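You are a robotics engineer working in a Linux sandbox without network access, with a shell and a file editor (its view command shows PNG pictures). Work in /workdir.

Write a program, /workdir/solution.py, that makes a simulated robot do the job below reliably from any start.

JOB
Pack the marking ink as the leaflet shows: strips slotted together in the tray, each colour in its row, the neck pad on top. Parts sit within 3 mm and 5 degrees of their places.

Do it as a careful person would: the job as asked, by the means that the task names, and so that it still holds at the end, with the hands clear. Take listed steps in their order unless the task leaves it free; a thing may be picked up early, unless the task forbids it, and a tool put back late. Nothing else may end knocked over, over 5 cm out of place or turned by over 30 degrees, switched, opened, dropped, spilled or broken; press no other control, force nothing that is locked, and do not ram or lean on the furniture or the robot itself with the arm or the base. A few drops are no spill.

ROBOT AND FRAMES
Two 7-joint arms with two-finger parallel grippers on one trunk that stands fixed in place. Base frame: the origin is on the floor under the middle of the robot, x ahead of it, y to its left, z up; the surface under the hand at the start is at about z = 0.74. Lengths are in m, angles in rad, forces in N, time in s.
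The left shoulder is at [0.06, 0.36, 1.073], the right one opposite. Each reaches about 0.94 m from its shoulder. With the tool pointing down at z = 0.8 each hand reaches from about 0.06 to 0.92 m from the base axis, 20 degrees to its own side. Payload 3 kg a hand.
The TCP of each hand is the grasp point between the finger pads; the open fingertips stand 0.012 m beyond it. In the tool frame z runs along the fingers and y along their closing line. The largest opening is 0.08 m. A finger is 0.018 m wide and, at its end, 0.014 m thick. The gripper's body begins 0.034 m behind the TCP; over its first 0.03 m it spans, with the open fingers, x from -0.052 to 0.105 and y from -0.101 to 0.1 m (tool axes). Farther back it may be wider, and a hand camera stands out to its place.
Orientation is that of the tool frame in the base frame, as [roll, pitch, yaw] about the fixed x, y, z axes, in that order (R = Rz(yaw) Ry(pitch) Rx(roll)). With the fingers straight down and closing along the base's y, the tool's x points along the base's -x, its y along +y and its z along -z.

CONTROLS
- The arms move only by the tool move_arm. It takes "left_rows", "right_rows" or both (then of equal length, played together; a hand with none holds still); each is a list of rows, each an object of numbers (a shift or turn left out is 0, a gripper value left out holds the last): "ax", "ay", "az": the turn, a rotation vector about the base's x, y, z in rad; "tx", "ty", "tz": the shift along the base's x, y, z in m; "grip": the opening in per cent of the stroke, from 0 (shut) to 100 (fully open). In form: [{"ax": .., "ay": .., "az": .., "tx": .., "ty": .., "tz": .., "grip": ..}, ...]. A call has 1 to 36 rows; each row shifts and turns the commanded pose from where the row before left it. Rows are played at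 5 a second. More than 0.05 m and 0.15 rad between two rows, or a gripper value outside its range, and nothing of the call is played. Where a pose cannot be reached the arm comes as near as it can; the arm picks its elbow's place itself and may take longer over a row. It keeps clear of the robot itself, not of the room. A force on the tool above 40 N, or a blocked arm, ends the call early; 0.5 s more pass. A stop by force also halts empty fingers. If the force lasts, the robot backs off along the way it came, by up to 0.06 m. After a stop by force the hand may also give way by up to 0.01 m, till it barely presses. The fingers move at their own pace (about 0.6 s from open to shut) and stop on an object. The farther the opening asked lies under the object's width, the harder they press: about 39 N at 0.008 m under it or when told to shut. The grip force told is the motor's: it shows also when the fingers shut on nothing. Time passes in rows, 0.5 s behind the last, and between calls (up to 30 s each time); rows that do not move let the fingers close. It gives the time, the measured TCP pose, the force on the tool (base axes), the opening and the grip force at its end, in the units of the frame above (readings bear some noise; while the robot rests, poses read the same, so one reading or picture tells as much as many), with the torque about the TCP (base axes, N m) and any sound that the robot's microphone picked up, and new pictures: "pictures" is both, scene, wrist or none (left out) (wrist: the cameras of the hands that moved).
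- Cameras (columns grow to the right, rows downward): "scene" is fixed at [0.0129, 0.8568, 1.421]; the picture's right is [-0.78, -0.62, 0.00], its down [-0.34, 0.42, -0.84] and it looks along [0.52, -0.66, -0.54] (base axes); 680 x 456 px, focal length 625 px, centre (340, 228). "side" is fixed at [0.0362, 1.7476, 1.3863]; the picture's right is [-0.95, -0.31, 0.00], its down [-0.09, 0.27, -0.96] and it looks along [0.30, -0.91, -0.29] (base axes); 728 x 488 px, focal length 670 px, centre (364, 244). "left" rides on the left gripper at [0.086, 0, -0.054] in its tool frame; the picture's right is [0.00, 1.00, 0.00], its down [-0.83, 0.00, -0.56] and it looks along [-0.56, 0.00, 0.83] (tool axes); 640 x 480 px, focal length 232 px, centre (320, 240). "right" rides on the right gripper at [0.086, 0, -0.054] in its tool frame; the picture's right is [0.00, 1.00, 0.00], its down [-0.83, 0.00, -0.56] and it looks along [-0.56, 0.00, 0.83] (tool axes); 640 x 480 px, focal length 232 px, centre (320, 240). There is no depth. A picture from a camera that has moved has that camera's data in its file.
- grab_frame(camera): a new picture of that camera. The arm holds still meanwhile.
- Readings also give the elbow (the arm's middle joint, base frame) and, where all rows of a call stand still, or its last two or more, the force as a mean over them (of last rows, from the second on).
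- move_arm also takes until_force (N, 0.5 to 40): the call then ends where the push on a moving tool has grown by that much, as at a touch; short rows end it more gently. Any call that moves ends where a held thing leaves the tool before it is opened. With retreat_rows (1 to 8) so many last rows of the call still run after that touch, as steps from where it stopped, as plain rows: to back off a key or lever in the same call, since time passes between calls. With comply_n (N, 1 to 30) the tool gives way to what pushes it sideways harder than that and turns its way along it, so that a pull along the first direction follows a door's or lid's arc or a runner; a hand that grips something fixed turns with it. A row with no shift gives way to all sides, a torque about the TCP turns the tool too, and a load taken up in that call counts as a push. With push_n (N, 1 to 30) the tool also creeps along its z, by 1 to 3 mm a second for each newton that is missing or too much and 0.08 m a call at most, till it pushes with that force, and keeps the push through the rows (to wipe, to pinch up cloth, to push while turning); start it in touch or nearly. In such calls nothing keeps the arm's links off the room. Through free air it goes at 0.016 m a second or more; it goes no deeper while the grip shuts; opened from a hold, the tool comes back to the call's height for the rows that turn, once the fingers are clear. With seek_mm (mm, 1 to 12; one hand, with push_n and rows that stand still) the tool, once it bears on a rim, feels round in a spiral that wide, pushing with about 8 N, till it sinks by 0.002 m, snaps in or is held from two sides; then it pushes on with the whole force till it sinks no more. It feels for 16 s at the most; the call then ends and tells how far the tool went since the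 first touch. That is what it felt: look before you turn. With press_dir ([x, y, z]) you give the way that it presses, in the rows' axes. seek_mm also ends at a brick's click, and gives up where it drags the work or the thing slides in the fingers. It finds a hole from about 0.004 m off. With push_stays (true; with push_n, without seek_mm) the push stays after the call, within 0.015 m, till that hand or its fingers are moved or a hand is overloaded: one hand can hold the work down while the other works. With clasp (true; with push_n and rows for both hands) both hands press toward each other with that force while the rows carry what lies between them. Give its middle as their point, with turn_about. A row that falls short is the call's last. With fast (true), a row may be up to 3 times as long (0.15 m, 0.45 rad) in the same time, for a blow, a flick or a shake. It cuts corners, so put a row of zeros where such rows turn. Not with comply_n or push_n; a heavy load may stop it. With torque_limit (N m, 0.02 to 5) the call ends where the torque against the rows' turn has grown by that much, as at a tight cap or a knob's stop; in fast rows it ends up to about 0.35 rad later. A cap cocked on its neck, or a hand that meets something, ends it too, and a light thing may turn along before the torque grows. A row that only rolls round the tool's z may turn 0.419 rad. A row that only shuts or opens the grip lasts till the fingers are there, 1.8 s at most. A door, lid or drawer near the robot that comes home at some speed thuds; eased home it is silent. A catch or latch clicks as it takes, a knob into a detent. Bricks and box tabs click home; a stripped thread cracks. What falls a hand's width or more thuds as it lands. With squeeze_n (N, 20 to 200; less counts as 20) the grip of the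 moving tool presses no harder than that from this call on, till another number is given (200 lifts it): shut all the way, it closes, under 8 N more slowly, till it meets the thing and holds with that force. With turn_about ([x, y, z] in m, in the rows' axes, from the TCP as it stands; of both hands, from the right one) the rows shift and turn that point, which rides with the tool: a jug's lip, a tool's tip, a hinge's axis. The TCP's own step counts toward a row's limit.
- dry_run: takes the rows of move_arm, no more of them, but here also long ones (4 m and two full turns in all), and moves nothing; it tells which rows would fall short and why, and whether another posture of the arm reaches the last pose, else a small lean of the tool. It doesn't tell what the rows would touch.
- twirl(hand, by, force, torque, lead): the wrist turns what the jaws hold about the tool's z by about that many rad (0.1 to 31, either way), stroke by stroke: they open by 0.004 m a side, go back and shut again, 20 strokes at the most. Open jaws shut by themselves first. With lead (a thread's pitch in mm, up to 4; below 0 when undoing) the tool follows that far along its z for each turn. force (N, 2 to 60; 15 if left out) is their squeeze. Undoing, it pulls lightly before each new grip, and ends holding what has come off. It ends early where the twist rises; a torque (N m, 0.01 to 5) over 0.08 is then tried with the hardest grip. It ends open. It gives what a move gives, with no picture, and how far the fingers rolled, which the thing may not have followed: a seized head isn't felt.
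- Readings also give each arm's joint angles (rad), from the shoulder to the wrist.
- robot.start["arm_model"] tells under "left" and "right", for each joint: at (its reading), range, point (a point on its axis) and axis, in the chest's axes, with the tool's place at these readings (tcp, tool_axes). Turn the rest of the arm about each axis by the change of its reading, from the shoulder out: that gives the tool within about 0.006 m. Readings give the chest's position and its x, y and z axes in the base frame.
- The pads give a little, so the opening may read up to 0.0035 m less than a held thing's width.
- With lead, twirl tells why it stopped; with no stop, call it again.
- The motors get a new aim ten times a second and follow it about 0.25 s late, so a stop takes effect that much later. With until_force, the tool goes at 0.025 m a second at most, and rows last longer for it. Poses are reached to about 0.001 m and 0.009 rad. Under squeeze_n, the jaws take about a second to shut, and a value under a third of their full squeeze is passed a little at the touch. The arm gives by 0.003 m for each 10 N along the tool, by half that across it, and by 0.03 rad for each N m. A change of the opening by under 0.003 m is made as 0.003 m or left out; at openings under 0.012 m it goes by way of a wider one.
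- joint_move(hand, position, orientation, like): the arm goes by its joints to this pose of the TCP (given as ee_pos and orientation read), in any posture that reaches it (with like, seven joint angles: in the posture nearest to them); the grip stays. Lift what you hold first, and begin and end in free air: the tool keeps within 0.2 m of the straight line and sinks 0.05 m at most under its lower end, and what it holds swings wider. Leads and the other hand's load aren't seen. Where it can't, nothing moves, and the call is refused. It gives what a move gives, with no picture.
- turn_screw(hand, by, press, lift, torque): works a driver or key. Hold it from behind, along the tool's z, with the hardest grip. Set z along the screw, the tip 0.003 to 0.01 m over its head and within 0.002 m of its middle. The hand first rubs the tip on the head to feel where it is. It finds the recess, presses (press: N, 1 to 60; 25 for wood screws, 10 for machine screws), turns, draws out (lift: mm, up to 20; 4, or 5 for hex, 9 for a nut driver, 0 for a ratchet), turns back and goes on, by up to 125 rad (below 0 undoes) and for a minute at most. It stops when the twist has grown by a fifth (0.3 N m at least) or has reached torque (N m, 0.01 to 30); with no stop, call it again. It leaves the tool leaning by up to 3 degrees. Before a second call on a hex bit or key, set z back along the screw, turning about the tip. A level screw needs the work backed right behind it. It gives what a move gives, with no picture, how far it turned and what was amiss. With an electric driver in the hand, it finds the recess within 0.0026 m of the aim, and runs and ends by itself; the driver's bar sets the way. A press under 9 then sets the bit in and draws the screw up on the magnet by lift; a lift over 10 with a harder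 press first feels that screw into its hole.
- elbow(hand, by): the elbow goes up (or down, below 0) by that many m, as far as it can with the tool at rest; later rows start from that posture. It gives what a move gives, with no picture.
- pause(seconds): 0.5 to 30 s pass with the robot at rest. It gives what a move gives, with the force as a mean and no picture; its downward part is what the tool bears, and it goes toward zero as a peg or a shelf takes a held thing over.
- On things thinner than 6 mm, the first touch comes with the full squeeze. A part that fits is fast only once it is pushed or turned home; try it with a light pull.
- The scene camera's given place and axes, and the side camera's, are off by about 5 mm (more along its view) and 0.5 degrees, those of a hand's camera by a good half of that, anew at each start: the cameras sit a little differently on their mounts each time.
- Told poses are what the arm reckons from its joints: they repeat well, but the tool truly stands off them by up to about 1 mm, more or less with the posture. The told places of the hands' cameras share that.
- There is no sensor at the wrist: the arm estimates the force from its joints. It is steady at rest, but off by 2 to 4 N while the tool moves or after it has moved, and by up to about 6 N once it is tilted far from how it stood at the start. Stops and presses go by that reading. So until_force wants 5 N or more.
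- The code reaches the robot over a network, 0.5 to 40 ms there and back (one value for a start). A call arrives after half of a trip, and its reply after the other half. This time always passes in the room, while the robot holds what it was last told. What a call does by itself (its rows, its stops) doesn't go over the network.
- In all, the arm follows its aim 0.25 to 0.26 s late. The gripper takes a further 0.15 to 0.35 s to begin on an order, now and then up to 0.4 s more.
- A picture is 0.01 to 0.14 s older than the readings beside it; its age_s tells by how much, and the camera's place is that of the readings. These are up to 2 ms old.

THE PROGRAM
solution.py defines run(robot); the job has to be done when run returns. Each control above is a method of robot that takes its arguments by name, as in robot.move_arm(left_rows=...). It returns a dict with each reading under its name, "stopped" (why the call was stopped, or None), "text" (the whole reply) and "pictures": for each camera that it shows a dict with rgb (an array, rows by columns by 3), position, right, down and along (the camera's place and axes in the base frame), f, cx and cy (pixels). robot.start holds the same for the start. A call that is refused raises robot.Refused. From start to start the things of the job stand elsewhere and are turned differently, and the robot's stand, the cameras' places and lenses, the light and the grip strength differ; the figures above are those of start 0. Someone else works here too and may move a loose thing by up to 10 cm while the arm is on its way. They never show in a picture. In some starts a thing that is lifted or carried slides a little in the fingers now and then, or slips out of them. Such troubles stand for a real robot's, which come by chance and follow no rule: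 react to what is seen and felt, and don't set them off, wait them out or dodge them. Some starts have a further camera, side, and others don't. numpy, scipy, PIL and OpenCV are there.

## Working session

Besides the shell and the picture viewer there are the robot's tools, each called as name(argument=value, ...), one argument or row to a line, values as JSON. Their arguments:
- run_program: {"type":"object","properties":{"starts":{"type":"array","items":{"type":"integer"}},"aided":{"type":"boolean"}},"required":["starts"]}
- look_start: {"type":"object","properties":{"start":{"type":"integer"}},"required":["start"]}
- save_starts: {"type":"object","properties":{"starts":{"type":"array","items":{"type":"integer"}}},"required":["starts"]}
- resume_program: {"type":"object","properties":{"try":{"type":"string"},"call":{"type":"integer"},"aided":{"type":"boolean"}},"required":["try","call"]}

Start 0 reads:
clock: 0.0
left_ee_pos: [0.4496, 0.3221, 1.075]
left_orientation: [-3.141, -0.002, -3.141]
left_contact_force: [0.0, 0.0, 0.0]
left_wrist_torque: [0.0, 0.0, 0.0]
left_grip_width: 0.0799
left_grip_force: 0.0
left_joint angles: [0.052, -0.483, 0.042, 2.548, 0.021, 1.079, 0.079]
left_elbow: [-0.0139, 0.3599, 1.391]
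right_ee_pos: [0.5709, -0.1492, 1.0885]
right_orientation: [-3.142, 0.0, 3.142]
right_contact_force: [0.0, 0.0, 0.0]
right_wrist_torque: [0.0, 0.0, 0.0]
right_grip_width: 0.0799
right_grip_force: 0.0
right_joint angles: [0.251, 0.002, 0.14, 2.019, 0.0, 1.119, 0.391]
right_elbow: [0.1371, -0.3281, 1.3889]
chest position: [-0.0001, 0.0001, 1.0733]
chest axes: [[1.0, 0.0, 0.0], [0.0, 1.0, 0.0], [0.0, 0.0, 1.0]]
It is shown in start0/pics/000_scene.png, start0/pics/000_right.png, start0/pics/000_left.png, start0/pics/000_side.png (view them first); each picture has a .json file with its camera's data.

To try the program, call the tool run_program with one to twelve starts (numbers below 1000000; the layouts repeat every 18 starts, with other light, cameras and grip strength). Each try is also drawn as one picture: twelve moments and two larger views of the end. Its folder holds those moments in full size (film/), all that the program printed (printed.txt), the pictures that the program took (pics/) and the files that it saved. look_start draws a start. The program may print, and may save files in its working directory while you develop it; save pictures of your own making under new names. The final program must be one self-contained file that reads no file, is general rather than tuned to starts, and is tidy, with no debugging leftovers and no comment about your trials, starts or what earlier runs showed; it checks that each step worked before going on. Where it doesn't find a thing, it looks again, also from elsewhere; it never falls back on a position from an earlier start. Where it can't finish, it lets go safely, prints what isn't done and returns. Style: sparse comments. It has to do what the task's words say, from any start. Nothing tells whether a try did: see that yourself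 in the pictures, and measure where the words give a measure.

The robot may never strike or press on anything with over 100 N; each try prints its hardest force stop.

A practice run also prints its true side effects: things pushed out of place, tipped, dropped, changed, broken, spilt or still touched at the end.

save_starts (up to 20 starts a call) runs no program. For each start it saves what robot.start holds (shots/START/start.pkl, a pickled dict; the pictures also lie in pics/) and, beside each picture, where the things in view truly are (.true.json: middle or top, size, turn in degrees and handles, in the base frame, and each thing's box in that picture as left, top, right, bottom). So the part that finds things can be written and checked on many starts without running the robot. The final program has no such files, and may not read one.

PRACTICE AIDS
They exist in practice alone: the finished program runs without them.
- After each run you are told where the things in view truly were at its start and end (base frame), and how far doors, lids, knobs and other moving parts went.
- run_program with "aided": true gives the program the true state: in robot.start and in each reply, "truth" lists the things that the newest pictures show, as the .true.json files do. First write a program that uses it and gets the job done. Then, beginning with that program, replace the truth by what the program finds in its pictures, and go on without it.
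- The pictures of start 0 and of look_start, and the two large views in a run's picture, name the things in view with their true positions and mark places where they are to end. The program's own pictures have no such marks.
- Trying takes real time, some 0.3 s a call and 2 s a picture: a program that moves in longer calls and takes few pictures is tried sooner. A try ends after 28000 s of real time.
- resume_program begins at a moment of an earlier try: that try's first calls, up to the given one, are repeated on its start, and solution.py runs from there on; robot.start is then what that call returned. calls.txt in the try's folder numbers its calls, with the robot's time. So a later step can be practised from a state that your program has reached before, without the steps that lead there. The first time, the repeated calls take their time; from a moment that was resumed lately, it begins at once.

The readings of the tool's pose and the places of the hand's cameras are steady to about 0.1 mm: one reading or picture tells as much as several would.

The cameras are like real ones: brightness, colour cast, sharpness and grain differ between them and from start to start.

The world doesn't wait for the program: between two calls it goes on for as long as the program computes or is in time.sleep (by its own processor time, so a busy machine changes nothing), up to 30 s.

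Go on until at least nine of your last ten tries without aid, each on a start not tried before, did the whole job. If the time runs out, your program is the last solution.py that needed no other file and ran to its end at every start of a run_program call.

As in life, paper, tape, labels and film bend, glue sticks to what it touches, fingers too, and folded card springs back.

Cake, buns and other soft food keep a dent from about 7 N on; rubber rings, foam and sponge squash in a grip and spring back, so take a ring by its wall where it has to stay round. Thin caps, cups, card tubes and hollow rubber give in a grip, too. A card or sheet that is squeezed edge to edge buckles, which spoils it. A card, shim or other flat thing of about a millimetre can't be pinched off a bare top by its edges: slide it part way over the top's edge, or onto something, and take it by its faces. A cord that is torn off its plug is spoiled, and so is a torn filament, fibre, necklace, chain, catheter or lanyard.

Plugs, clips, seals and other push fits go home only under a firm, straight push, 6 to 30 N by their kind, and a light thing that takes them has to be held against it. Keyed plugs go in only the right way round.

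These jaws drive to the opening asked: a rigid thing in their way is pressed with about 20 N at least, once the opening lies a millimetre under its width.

```bash
cd /workdir && ls -laR . | head -60 && cat start0/pics/*.json && nproc && free -g && python3 -c "import numpy, scipy, cv2, PIL; print(numpy.__version__, scipy.__version__, cv2.__version__, PIL.__version__)"; python3 --version
```

```text
.:
total 16
drwxr-xr-x  4 agent agent 4096 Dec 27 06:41 .
drwxr-xr-x 22 root  root  4096 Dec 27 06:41 ..
drwxr-xr-x  2 agent agent 4096 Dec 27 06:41 pics
drwxr-xr-x  3 agent agent 4096 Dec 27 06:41 start0

./pics:
total 8
drwxr-xr-x 2 agent agent 4096 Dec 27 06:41 .
drwxr-xr-x 4 agent agent 4096 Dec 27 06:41 ..

./start0:
total 12
drwxr-xr-x 3 agent agent 4096 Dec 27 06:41 .
drwxr-xr-x 4 agent agent 4096 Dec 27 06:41 ..
drwxr-xr-x 2 agent agent 4096 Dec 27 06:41 pics

./start0/pics:
total 1796
drwxr-xr-x 2 agent agent   4096 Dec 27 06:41 .
drwxr-xr-x 3 agent agent   4096 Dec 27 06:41 ..
-rw-r--r-- 1 agent agent    196 Jan  1  1970 000_left.json
-rw-r--r-- 1 agent agent 405177 Jan  1  1970 000_left.png
-rw-r--r-- 1 agent agent    194 Jan  1  1970 000_right.json
-rw-r--r-- 1 agent agent 445838 Jan  1  1970 000_right.png
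-rw-r--r-- 1 agent agent    196 Jan  1  1970 000_scene.json
-rw-r--r-- 1 agent agent 475791 Jan  1  1970 000_scene.png
-rw-r--r-- 1 agent agent    199 Jan  1  1970 000_side.json
-rw-r--r-- 1 agent agent 482909 Jan  1  1970 000_side.png
{"position": [0.3631, 0.3222, 1.1296], "right": [-0.0009, 1.0, -0.0004], "down": [0.8274, 0.0009, 0.5615], "along": [0.5615, 0.0001, -0.8274], "f": 231.7, "cx": 320.0, "cy": 240.0, "age_s": 0.021}{"position": [0.484, -0.1489, 1.1429], "right": [-0.0002, 1.0, -0.0005], "down": [0.827, 0.0005, 0.5622], "along": [0.5622, -0.0003, -0.827], "f": 231.7, "cx": 320.0, "cy": 240.0, "age_s": 0.03}{"position": [0.0129, 0.8568, 1.421], "right": [-0.7828, -0.6223, 0.0], "down": [-0.3358, 0.4223, -0.842], "along": [0.524, -0.6591, -0.5395], "f": 624.8, "cx": 340.0, "cy": 228.0, "age_s": 0.084}{"position": [0.0362, 1.7476, 1.3863], "right": [-0.9499, -0.3126, 0.0], "down": [-0.0895, 0.2718, -0.9582], "along": [0.2996, -0.9102, -0.2861], "f": 670.4, "cx": 364.0, "cy": 244.0, "age_s": 0.096}2
               total        used        free      shared  buff/cache   available
Mem:               3           0           3           0           0           3
Swap:              0           0           0
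2.3.5 1.16.1 4.12.0 12.3.0
Python 3.13.15
```

View /workdir/start0/pics/000_scene.png

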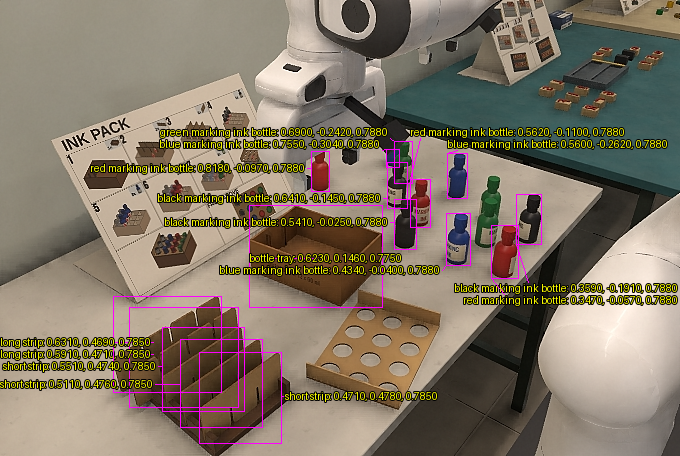

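View /workdir/start0/pics/000_right.png

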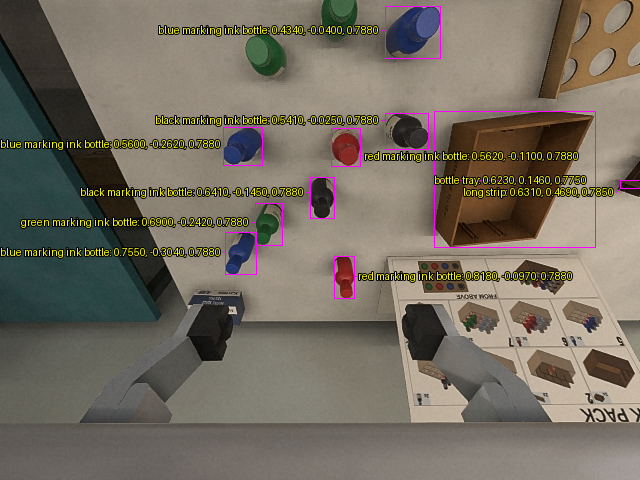

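View /workdir/start0/pics/000_left.png

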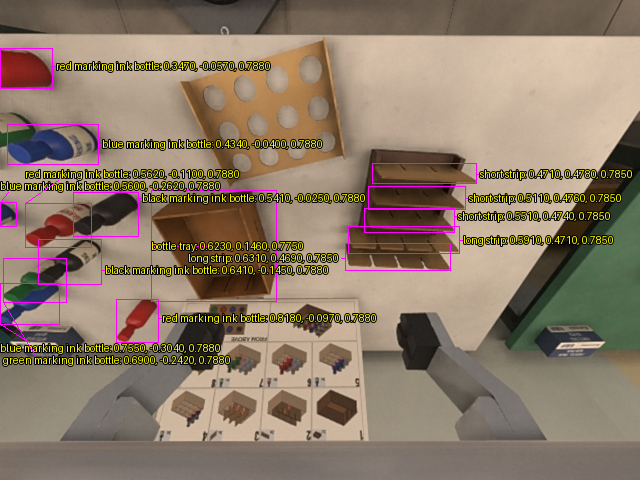

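View /workdir/start0/pics/000_side.png

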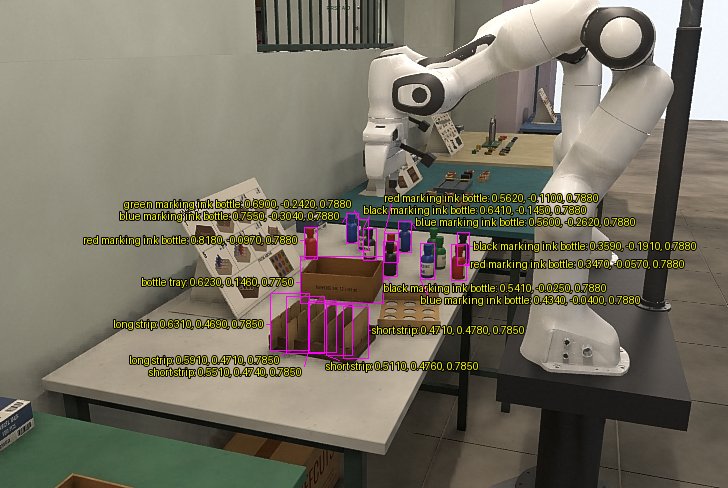

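save_starts(
  starts=[0,1,2,3,4,5,6,7,8,9,10,11,12,13,14,15,16,17],
)

```text
shots/0: start.pkl, pics/000_scene.true.json, pics/000_right.true.json, pics/000_left.true.json, pics/000_side.true.json
shots/1: start.pkl, pics/000_scene.true.json, pics/000_right.true.json, pics/000_left.true.json, pics/000_side.true.json
shots/2: start.pkl, pics/000_scene.true.json, pics/000_right.true.json, pics/000_left.true.json, pics/000_side.true.json
shots/3: start.pkl, pics/000_scene.true.json, pics/000_right.true.json, pics/000_left.true.json, pics/000_side.true.json
shots/4: start.pkl, pics/000_scene.true.json, pics/000_right.true.json, pics/000_left.true.json, pics/000_side.true.json
shots/5: start.pkl, pics/000_scene.true.json, pics/000_right.true.json, pics/000_left.true.json, pics/000_side.true.json
shots/6: start.pkl, pics/000_scene.true.json, pics/000_right.true.json, pics/000_left.true.json, pics/000_side.true.json
shots/7: start.pkl, pics/000_scene.true.json, pics/000_right.true.json, pics/000_left.true.json, pics/000_side.true.json
shots/8: start.pkl, pics/000_scene.true.json, pics/000_right.true.json, pics/000_left.true.json, pics/000_side.true.json
shots/9: start.pkl, pics/000_scene.true.json, pics/000_right.true.json, pics/000_left.true.json, pics/000_side.true.json
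shots/10: start.pkl, pics/000_scene.true.json, pics/000_right.true.json, pics/000_left.true.json, pics/000_side.true.json
shots/11: start.pkl, pics/000_scene.true.json, pics/000_right.true.json, pics/000_left.true.json, pics/000_side.true.json
shots/12: start.pkl, pics/000_scene.true.json, pics/000_right.true.json, pics/000_left.true.json, pics/000_side.true.json
shots/13: start.pkl, pics/000_scene.true.json, pics/000_right.true.json, pics/000_left.true.json, pics/000_side.true.json
shots/14: start.pkl, pics/000_scene.true.json, pics/000_right.true.json, pics/000_left.true.json, pics/000_side.true.json
shots/15: start.pkl, pics/000_scene.true.json, pics/000_right.true.json, pics/000_left.true.json, pics/000_side.true.json
shots/16: start.pkl, pics/000_scene.true.json, pics/000_right.true.json, pics/000_left.true.json, pics/000_side.true.json
shots/17: start.pkl, pics/000_scene.true.json, pics/000_right.true.json, pics/000_left.true.json, pics/000_side.true.json
```

```bash
cd /workdir && ls -la shots/0 shots/0/pics; cat shots/0/pics/000_scene.true.json; echo; python3 -c "
import pickle
d=pickle.load(open('shots/0/start.pkl','rb'))
for k,v in d.items():
    if k=='pictures':
        for c,p in v.items(): print(c,{a:(b if a!='rgb' else b.shape) for a,b in p.items()})
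    else: print(k,v)
"
```

```text
shots/0:
total 3768
drwxr-xr-x  3 agent agent    4096 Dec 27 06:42 .
drwxr-xr-x 20 agent agent    4096 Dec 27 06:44 ..
drwxr-xr-x  2 agent agent    4096 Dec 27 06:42 pics
-rw-r--r--  1 agent agent 3844288 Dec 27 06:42 start.pkl

shots/0/pics:
total 1780
drwxr-xr-x 2 agent agent   4096 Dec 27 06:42 .
drwxr-xr-x 3 agent agent   4096 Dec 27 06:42 ..
-rw-r--r-- 1 agent agent    196 Jan  1  1970 000_left.json
-rw-r--r-- 1 agent agent 391059 Jan  1  1970 000_left.png
-rw-r--r-- 1 agent agent   2833 Jan  1  1970 000_left.true.json
-rw-r--r-- 1 agent agent    194 Jan  1  1970 000_right.json
-rw-r--r-- 1 agent agent 447216 Jan  1  1970 000_right.png
-rw-r--r-- 1 agent agent   2706 Jan  1  1970 000_right.true.json
-rw-r--r-- 1 agent agent    196 Jan  1  1970 000_scene.json
-rw-r--r-- 1 agent agent 461419 Jan  1  1970 000_scene.png
-rw-r--r-- 1 agent agent   2883 Jan  1  1970 000_scene.true.json
-rw-r--r-- 1 agent agent    199 Jan  1  1970 000_side.json
-rw-r--r-- 1 agent agent 471695 Jan  1  1970 000_side.png
-rw-r--r-- 1 agent agent   2883 Jan  1  1970 000_side.true.json
{"time_s": 0.0, "things": [{"name": "bottle tray", "centre": [0.623, 0.146, 0.775], "size": [0.193, 0.146, 0.07], "yaw": 7.0, "tilt": 0, "foot_top_z": [0.74, 0.81], "box": [249, 205, 382, 307]}, {"name": "long strip", "centre": [0.591, 0.471, 0.785], "size": [0.183, 0.003, 0.066], "yaw": -93.0, "tilt": 0, "foot_top_z": [0.752, 0.818], "box": [129, 307, 238, 407]}, {"name": "long strip", "centre": [0.631, 0.469, 0.785], "size": [0.183, 0.003, 0.066], "yaw": -93.0, "tilt": 0, "foot_top_z": [0.752, 0.818], "box": [113, 296, 221, 392]}, {"name": "short strip", "centre": [0.471, 0.478, 0.785], "size": [0.136, 0.003, 0.066], "yaw": -93.0, "tilt": 0, "foot_top_z": [0.752, 0.818], "box":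 [199, 352, 281, 443]}, {"name": "short strip", "centre": [0.511, 0.476, 0.785], "size": [0.136, 0.003, 0.066], "yaw": -93.0, "tilt": 0, "foot_top_z": [0.752, 0.818], "box": [180, 339, 262, 427]}, {"name": "short strip", "centre": [0.551, 0.474, 0.785], "size": [0.136, 0.003, 0.066], "yaw": -93.0, "tilt": 0, "foot_top_z": [0.752, 0.818], "box": [162, 327, 244, 411]}, {"name": "black marking ink bottle", "centre": [0.359, -0.191, 0.788], "size": [0.04, 0.04, 0.096], "yaw": 109.0, "tilt": 0, "foot_top_z": [0.74, 0.836], "box": [516, 194, 541, 244]}, {"name": "black marking ink bottle", "centre": [0.641, -0.145, 0.788], "size": [0.04, 0.04, 0.096], "yaw": 147.0, "tilt": 0, "foot_top_z": [0.74, 0.836], "box": [387, 162, 407, 208]}, {"name": "black marking ink bottle", "centre": [0.541, -0.025, 0.788], "size": [0.04, 0.04, 0.096], "yaw": 42.0, "tilt": 0, "foot_top_z": [0.74, 0.836], "box": [394, 199, 416, 249]}, {"name": "blue marking ink bottle", "centre": [0.56, -0.262, 0.788], "size": [0.04, 0.04, 0.096], "yaw": 59.0, "tilt": 0, "foot_top_z": [0.74, 0.836], "box": [447, 153, 467, 198]}, {"name": "blue marking ink bottle", "centre": [0.434, -0.04, 0.788], "size": [0.04, 0.04, 0.096], "yaw": 154.0, "tilt": 0, "foot_top_z": [0.74, 0.836], "box": [446, 213, 470, 265]}, {"name": "blue marking ink bottle", "centre": [0.755, -0.304, 0.788], "size": [0.04, 0.04, 0.096], "yaw": 13.0, "tilt": 0, "foot_top_z": [0.74, 0.836], "box": [386, 149, 399, 167]}, {"name": "red marking ink bottle", "centre": [0.347, -0.057, 0.788], "size": [0.04, 0.04, 0.096], "yaw": -23.0, "tilt": 0, "foot_top_z": [0.74, 0.836], "box": [491, 225, 518, 278]}, {"name": "red marking ink bottle", "centre": [0.818, -0.097, 0.788], "size": [0.04, 0.04, 0.096], "yaw": 54.0, "tilt": 0, "foot_top_z": [0.74, 0.836], "box":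 [311, 151, 329, 191]}, {"name": "red marking ink bottle", "centre": [0.562, -0.11, 0.788], "size": [0.04, 0.04, 0.096], "yaw": -119.0, "tilt": 0, "foot_top_z": [0.74, 0.836], "box": [410, 179, 430, 227]}, {"name": "green marking ink bottle", "centre": [0.69, -0.242, 0.788], "size": [0.04, 0.04, 0.096], "yaw": -178.0, "tilt": 0, "foot_top_z": [0.74, 0.836], "box": [394, 141, 412, 183]}]}
stopped None
text clock: 0.0
left_ee_pos: [0.4496, 0.3221, 1.075]
left_orientation: [-3.141, -0.002, -3.141]
left_contact_force: [0.0, 0.0, 0.0]
left_wrist_torque: [0.0, 0.0, 0.0]
left_grip_width: 0.0799
left_grip_force: 0.0
left_joint angles: [0.052, -0.483, 0.042, 2.548, 0.021, 1.079, 0.079]
left_elbow: [-0.0139, 0.3599, 1.391]
right_ee_pos: [0.5709, -0.1492, 1.0885]
right_orientation: [-3.142, 0.0, 3.142]
right_contact_force: [0.0, 0.0, 0.0]
right_wrist_torque: [0.0, 0.0, 0.0]
right_grip_width: 0.0799
right_grip_force: 0.0
right_joint angles: [0.251, 0.002, 0.14, 2.019, 0.0, 1.119, 0.391]
right_elbow: [0.1371, -0.3281, 1.3889]
chest position: [-0.0001, 0.0001, 1.0733]
chest axes: [[1.0, 0.0, 0.0], [0.0, 1.0, 0.0], [0.0, 0.0, 1.0]]
clock 0.0
left_ee_pos [0.4496, 0.3221, 1.075]
left_orientation [-3.141, -0.002, -3.141]
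left_contact_force [0.0, 0.0, 0.0]
left_wrist_torque [0.0, 0.0, 0.0]
left_grip_width 0.0799
left_grip_force 0.0
left_joint angles [0.052, -0.483, 0.042, 2.548, 0.021, 1.079, 0.079]
left_elbow [-0.0139, 0.3599, 1.391]
right_ee_pos [0.5709, -0.1492, 1.0885]
right_orientation [-3.142, 0.0, 3.142]
right_contact_force [0.0, 0.0, 0.0]
right_wrist_torque [0.0, 0.0, 0.0]
right_grip_width 0.0799
right_grip_force 0.0
right_joint angles [0.251, 0.002, 0.14, 2.019, 0.0, 1.119, 0.391]
right_elbow [0.1371, -0.3281, 1.3889]
chest position [-0.0001, 0.0001, 1.0733]
chest axes [[1.0, 0.0, 0.0], [0.0, 1.0, 0.0], [0.0, 0.0, 1.0]]
scene {'position': array([0.0129, 0.8568, 1.421 ]), 'right': array([-0.7828, -0.6223,  0.    ]), 'down': array([-0.3358,  0.4223, -0.842 ]), 'along': array([ 0.524 , -0.6591, -0.5395]), 'f': 624.8, 'cx': 340.0, 'cy': 228.0, 'age_s': 0.084, 'rgb': (456, 680, 3)}
right {'position': array([ 0.484 , -0.1489,  1.1429]), 'right': array([-2.e-04,  1.e+00, -5.e-04]), 'down': array([8.270e-01, 5.000e-04, 5.622e-01]), 'along': array([ 5.622e-01, -3.000e-04, -8.270e-01]), 'f': 231.7, 'cx': 320.0, 'cy': 240.0, 'age_s': 0.03, 'rgb': (480, 640, 3)}
left {'position': array([0.3631, 0.3222, 1.1296]), 'right': array([-9.e-04,  1.e+00, -4.e-04]), 'down': array([0.8274, 0.0009, 0.5615]), 'along': array([ 5.615e-01,  1.000e-04, -8.274e-01]), 'f': 231.7, 'cx': 320.0, 'cy': 240.0, 'age_s': 0.021, 'rgb': (480, 640, 3)}
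side {'position': array([0.0362, 1.7476, 1.3863]), 'right': array([-0.9499, -0.3126,  0.    ]), 'down': array([-0.0895,  0.2718, -0.9582]), 'along': array([ 0.2996, -0.9102, -0.2861]), 'f': 670.4, 'cx': 364.0, 'cy': 244.0, 'age_s': 0.096, 'rgb': (488, 728, 3)}
arm_model {'left': {'at': [0.05219, -0.48398, 0.04136, 2.54783, 0.02164, 1.07844, 0.07889], 'range': [[-2.86234, 2.86234], [-1.72788, 1.72788], [-2.86234, 2.86234], [0.10472, 3.03687], [-2.86234, 2.86234], [-0.57596, 3.12414], [-3.64774, 2.07694]], 'point': [[0.06, 0.36, 0.0], [0.06, 0.36, 0.0], [-0.0868, 0.3677, 0.2797], [-0.0141, 0.3605, 0.3181], [0.3618, 0.3291, 0.2089], [0.3618, 0.3291, 0.2089], [0.4495, 0.3222, 0.1018]], 'axis': [[0.0, 0.0, -1.0], [0.0521, 0.9986, 0.0], [0.4646, -0.0242, -0.8852], [0.0886, 0.9959, 0.0192], [-0.8781, 0.069, 0.4735], [0.0783, 0.9969, 0.0001], [0.0009, -0.0002, 1.0]], 'slides': [False, False, False, False, False, False, False], 'tcp': [0.4494, 0.3223, 0.0018], 'tool_axes': [[-1.0, -0.0005, 0.0009], [-0.0005, 1.0, 0.0002], [-0.0009, 0.0002, -1.0]]}, 'right': {'at': [0.25168, 0.00227, 0.13945, 2.0197, -0.00035, 1.11963, 0.39148], 'range': [[-2.86234, 2.86234], [-1.72788, 1.72788], [-2.86234, 2.86234], [0.10472, 3.03687], [-2.86234, 2.86234], [-0.57596, 3.12414], [-3.64774, 2.07694]], 'point': [[0.06, -0.36, 0.0], [0.06, -0.36, 0.0], [0.0607, -0.3598, 0.316], [0.137, -0.3284, 0.3158], [0.4897, -0.1829, 0.2226], [0.4897, -0.1829, 0.2226], [0.5711, -0.1494, 0.1156]], 'axis': [[0.0, 0.0, 1.0], [-0.249, 0.9685, 0.0], [0.0022, 0.0006, 1.0], [-0.3812, 0.9245, 0.0003], [0.8319, 0.3432, -0.436], [-0.3813, 0.9244, 0.0], [0.0, 0.0, -1.0]], 'slides': [False, False, False, False, False, False, False], 'tcp': [0.5711, -0.1494, 0.0156], 'tool_axes': [[-1.0, 0.0003, 0.0], [0.0003, 1.0, 0.0], [0.0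, 0.0, -1.0]]}}
```

```bash
cd /workdir && mkdir -p v && python3 -c "
from PIL import Image
for g in range(3):
    W=Image.new('RGB',(680*3,456*2))
    for i in range(6):
        im=Image.open(f'shots/{g*6+i}/pics/000_scene.png'); 
        W.paste(im,((i%3)*680,(i//3)*456))
    W.save(f'v/scenes{g}.png')
im=Image.open('shots/0/pics/000_scene.png').crop((40,60,340,320)).resize((1500,1300),Image.LANCZOS); im.save('v/leaf.png')
"
python3 - <<'E'
import json,glob,pickle
for s in range(18):
    T={}
    for f in glob.glob(f'/workdir/shots/{s}/pics/*.true.json'):
        for t in json.load(open(f))['things']:
            T[(t['name'],tuple(t['centre']))]=t
    d=pickle.load(open(f'/workdir/shots/{s}/start.pkl','rb'))
    print('==',s,d['left_ee_pos'],d['right_ee_pos'],d['chest position'],[k for k in d if isinstance(d[k],dict)], d['scene']['position'], d['left']['f'], d['right']['f'])
    for k in sorted(T): print('  ',k,T[k]['size'],T[k]['yaw'],T[k]['foot_top_z'])
E
```

```text
Traceback (most recent call last):
  File "<stdin>", line 8, in <module>
KeyError: 'scene'
```

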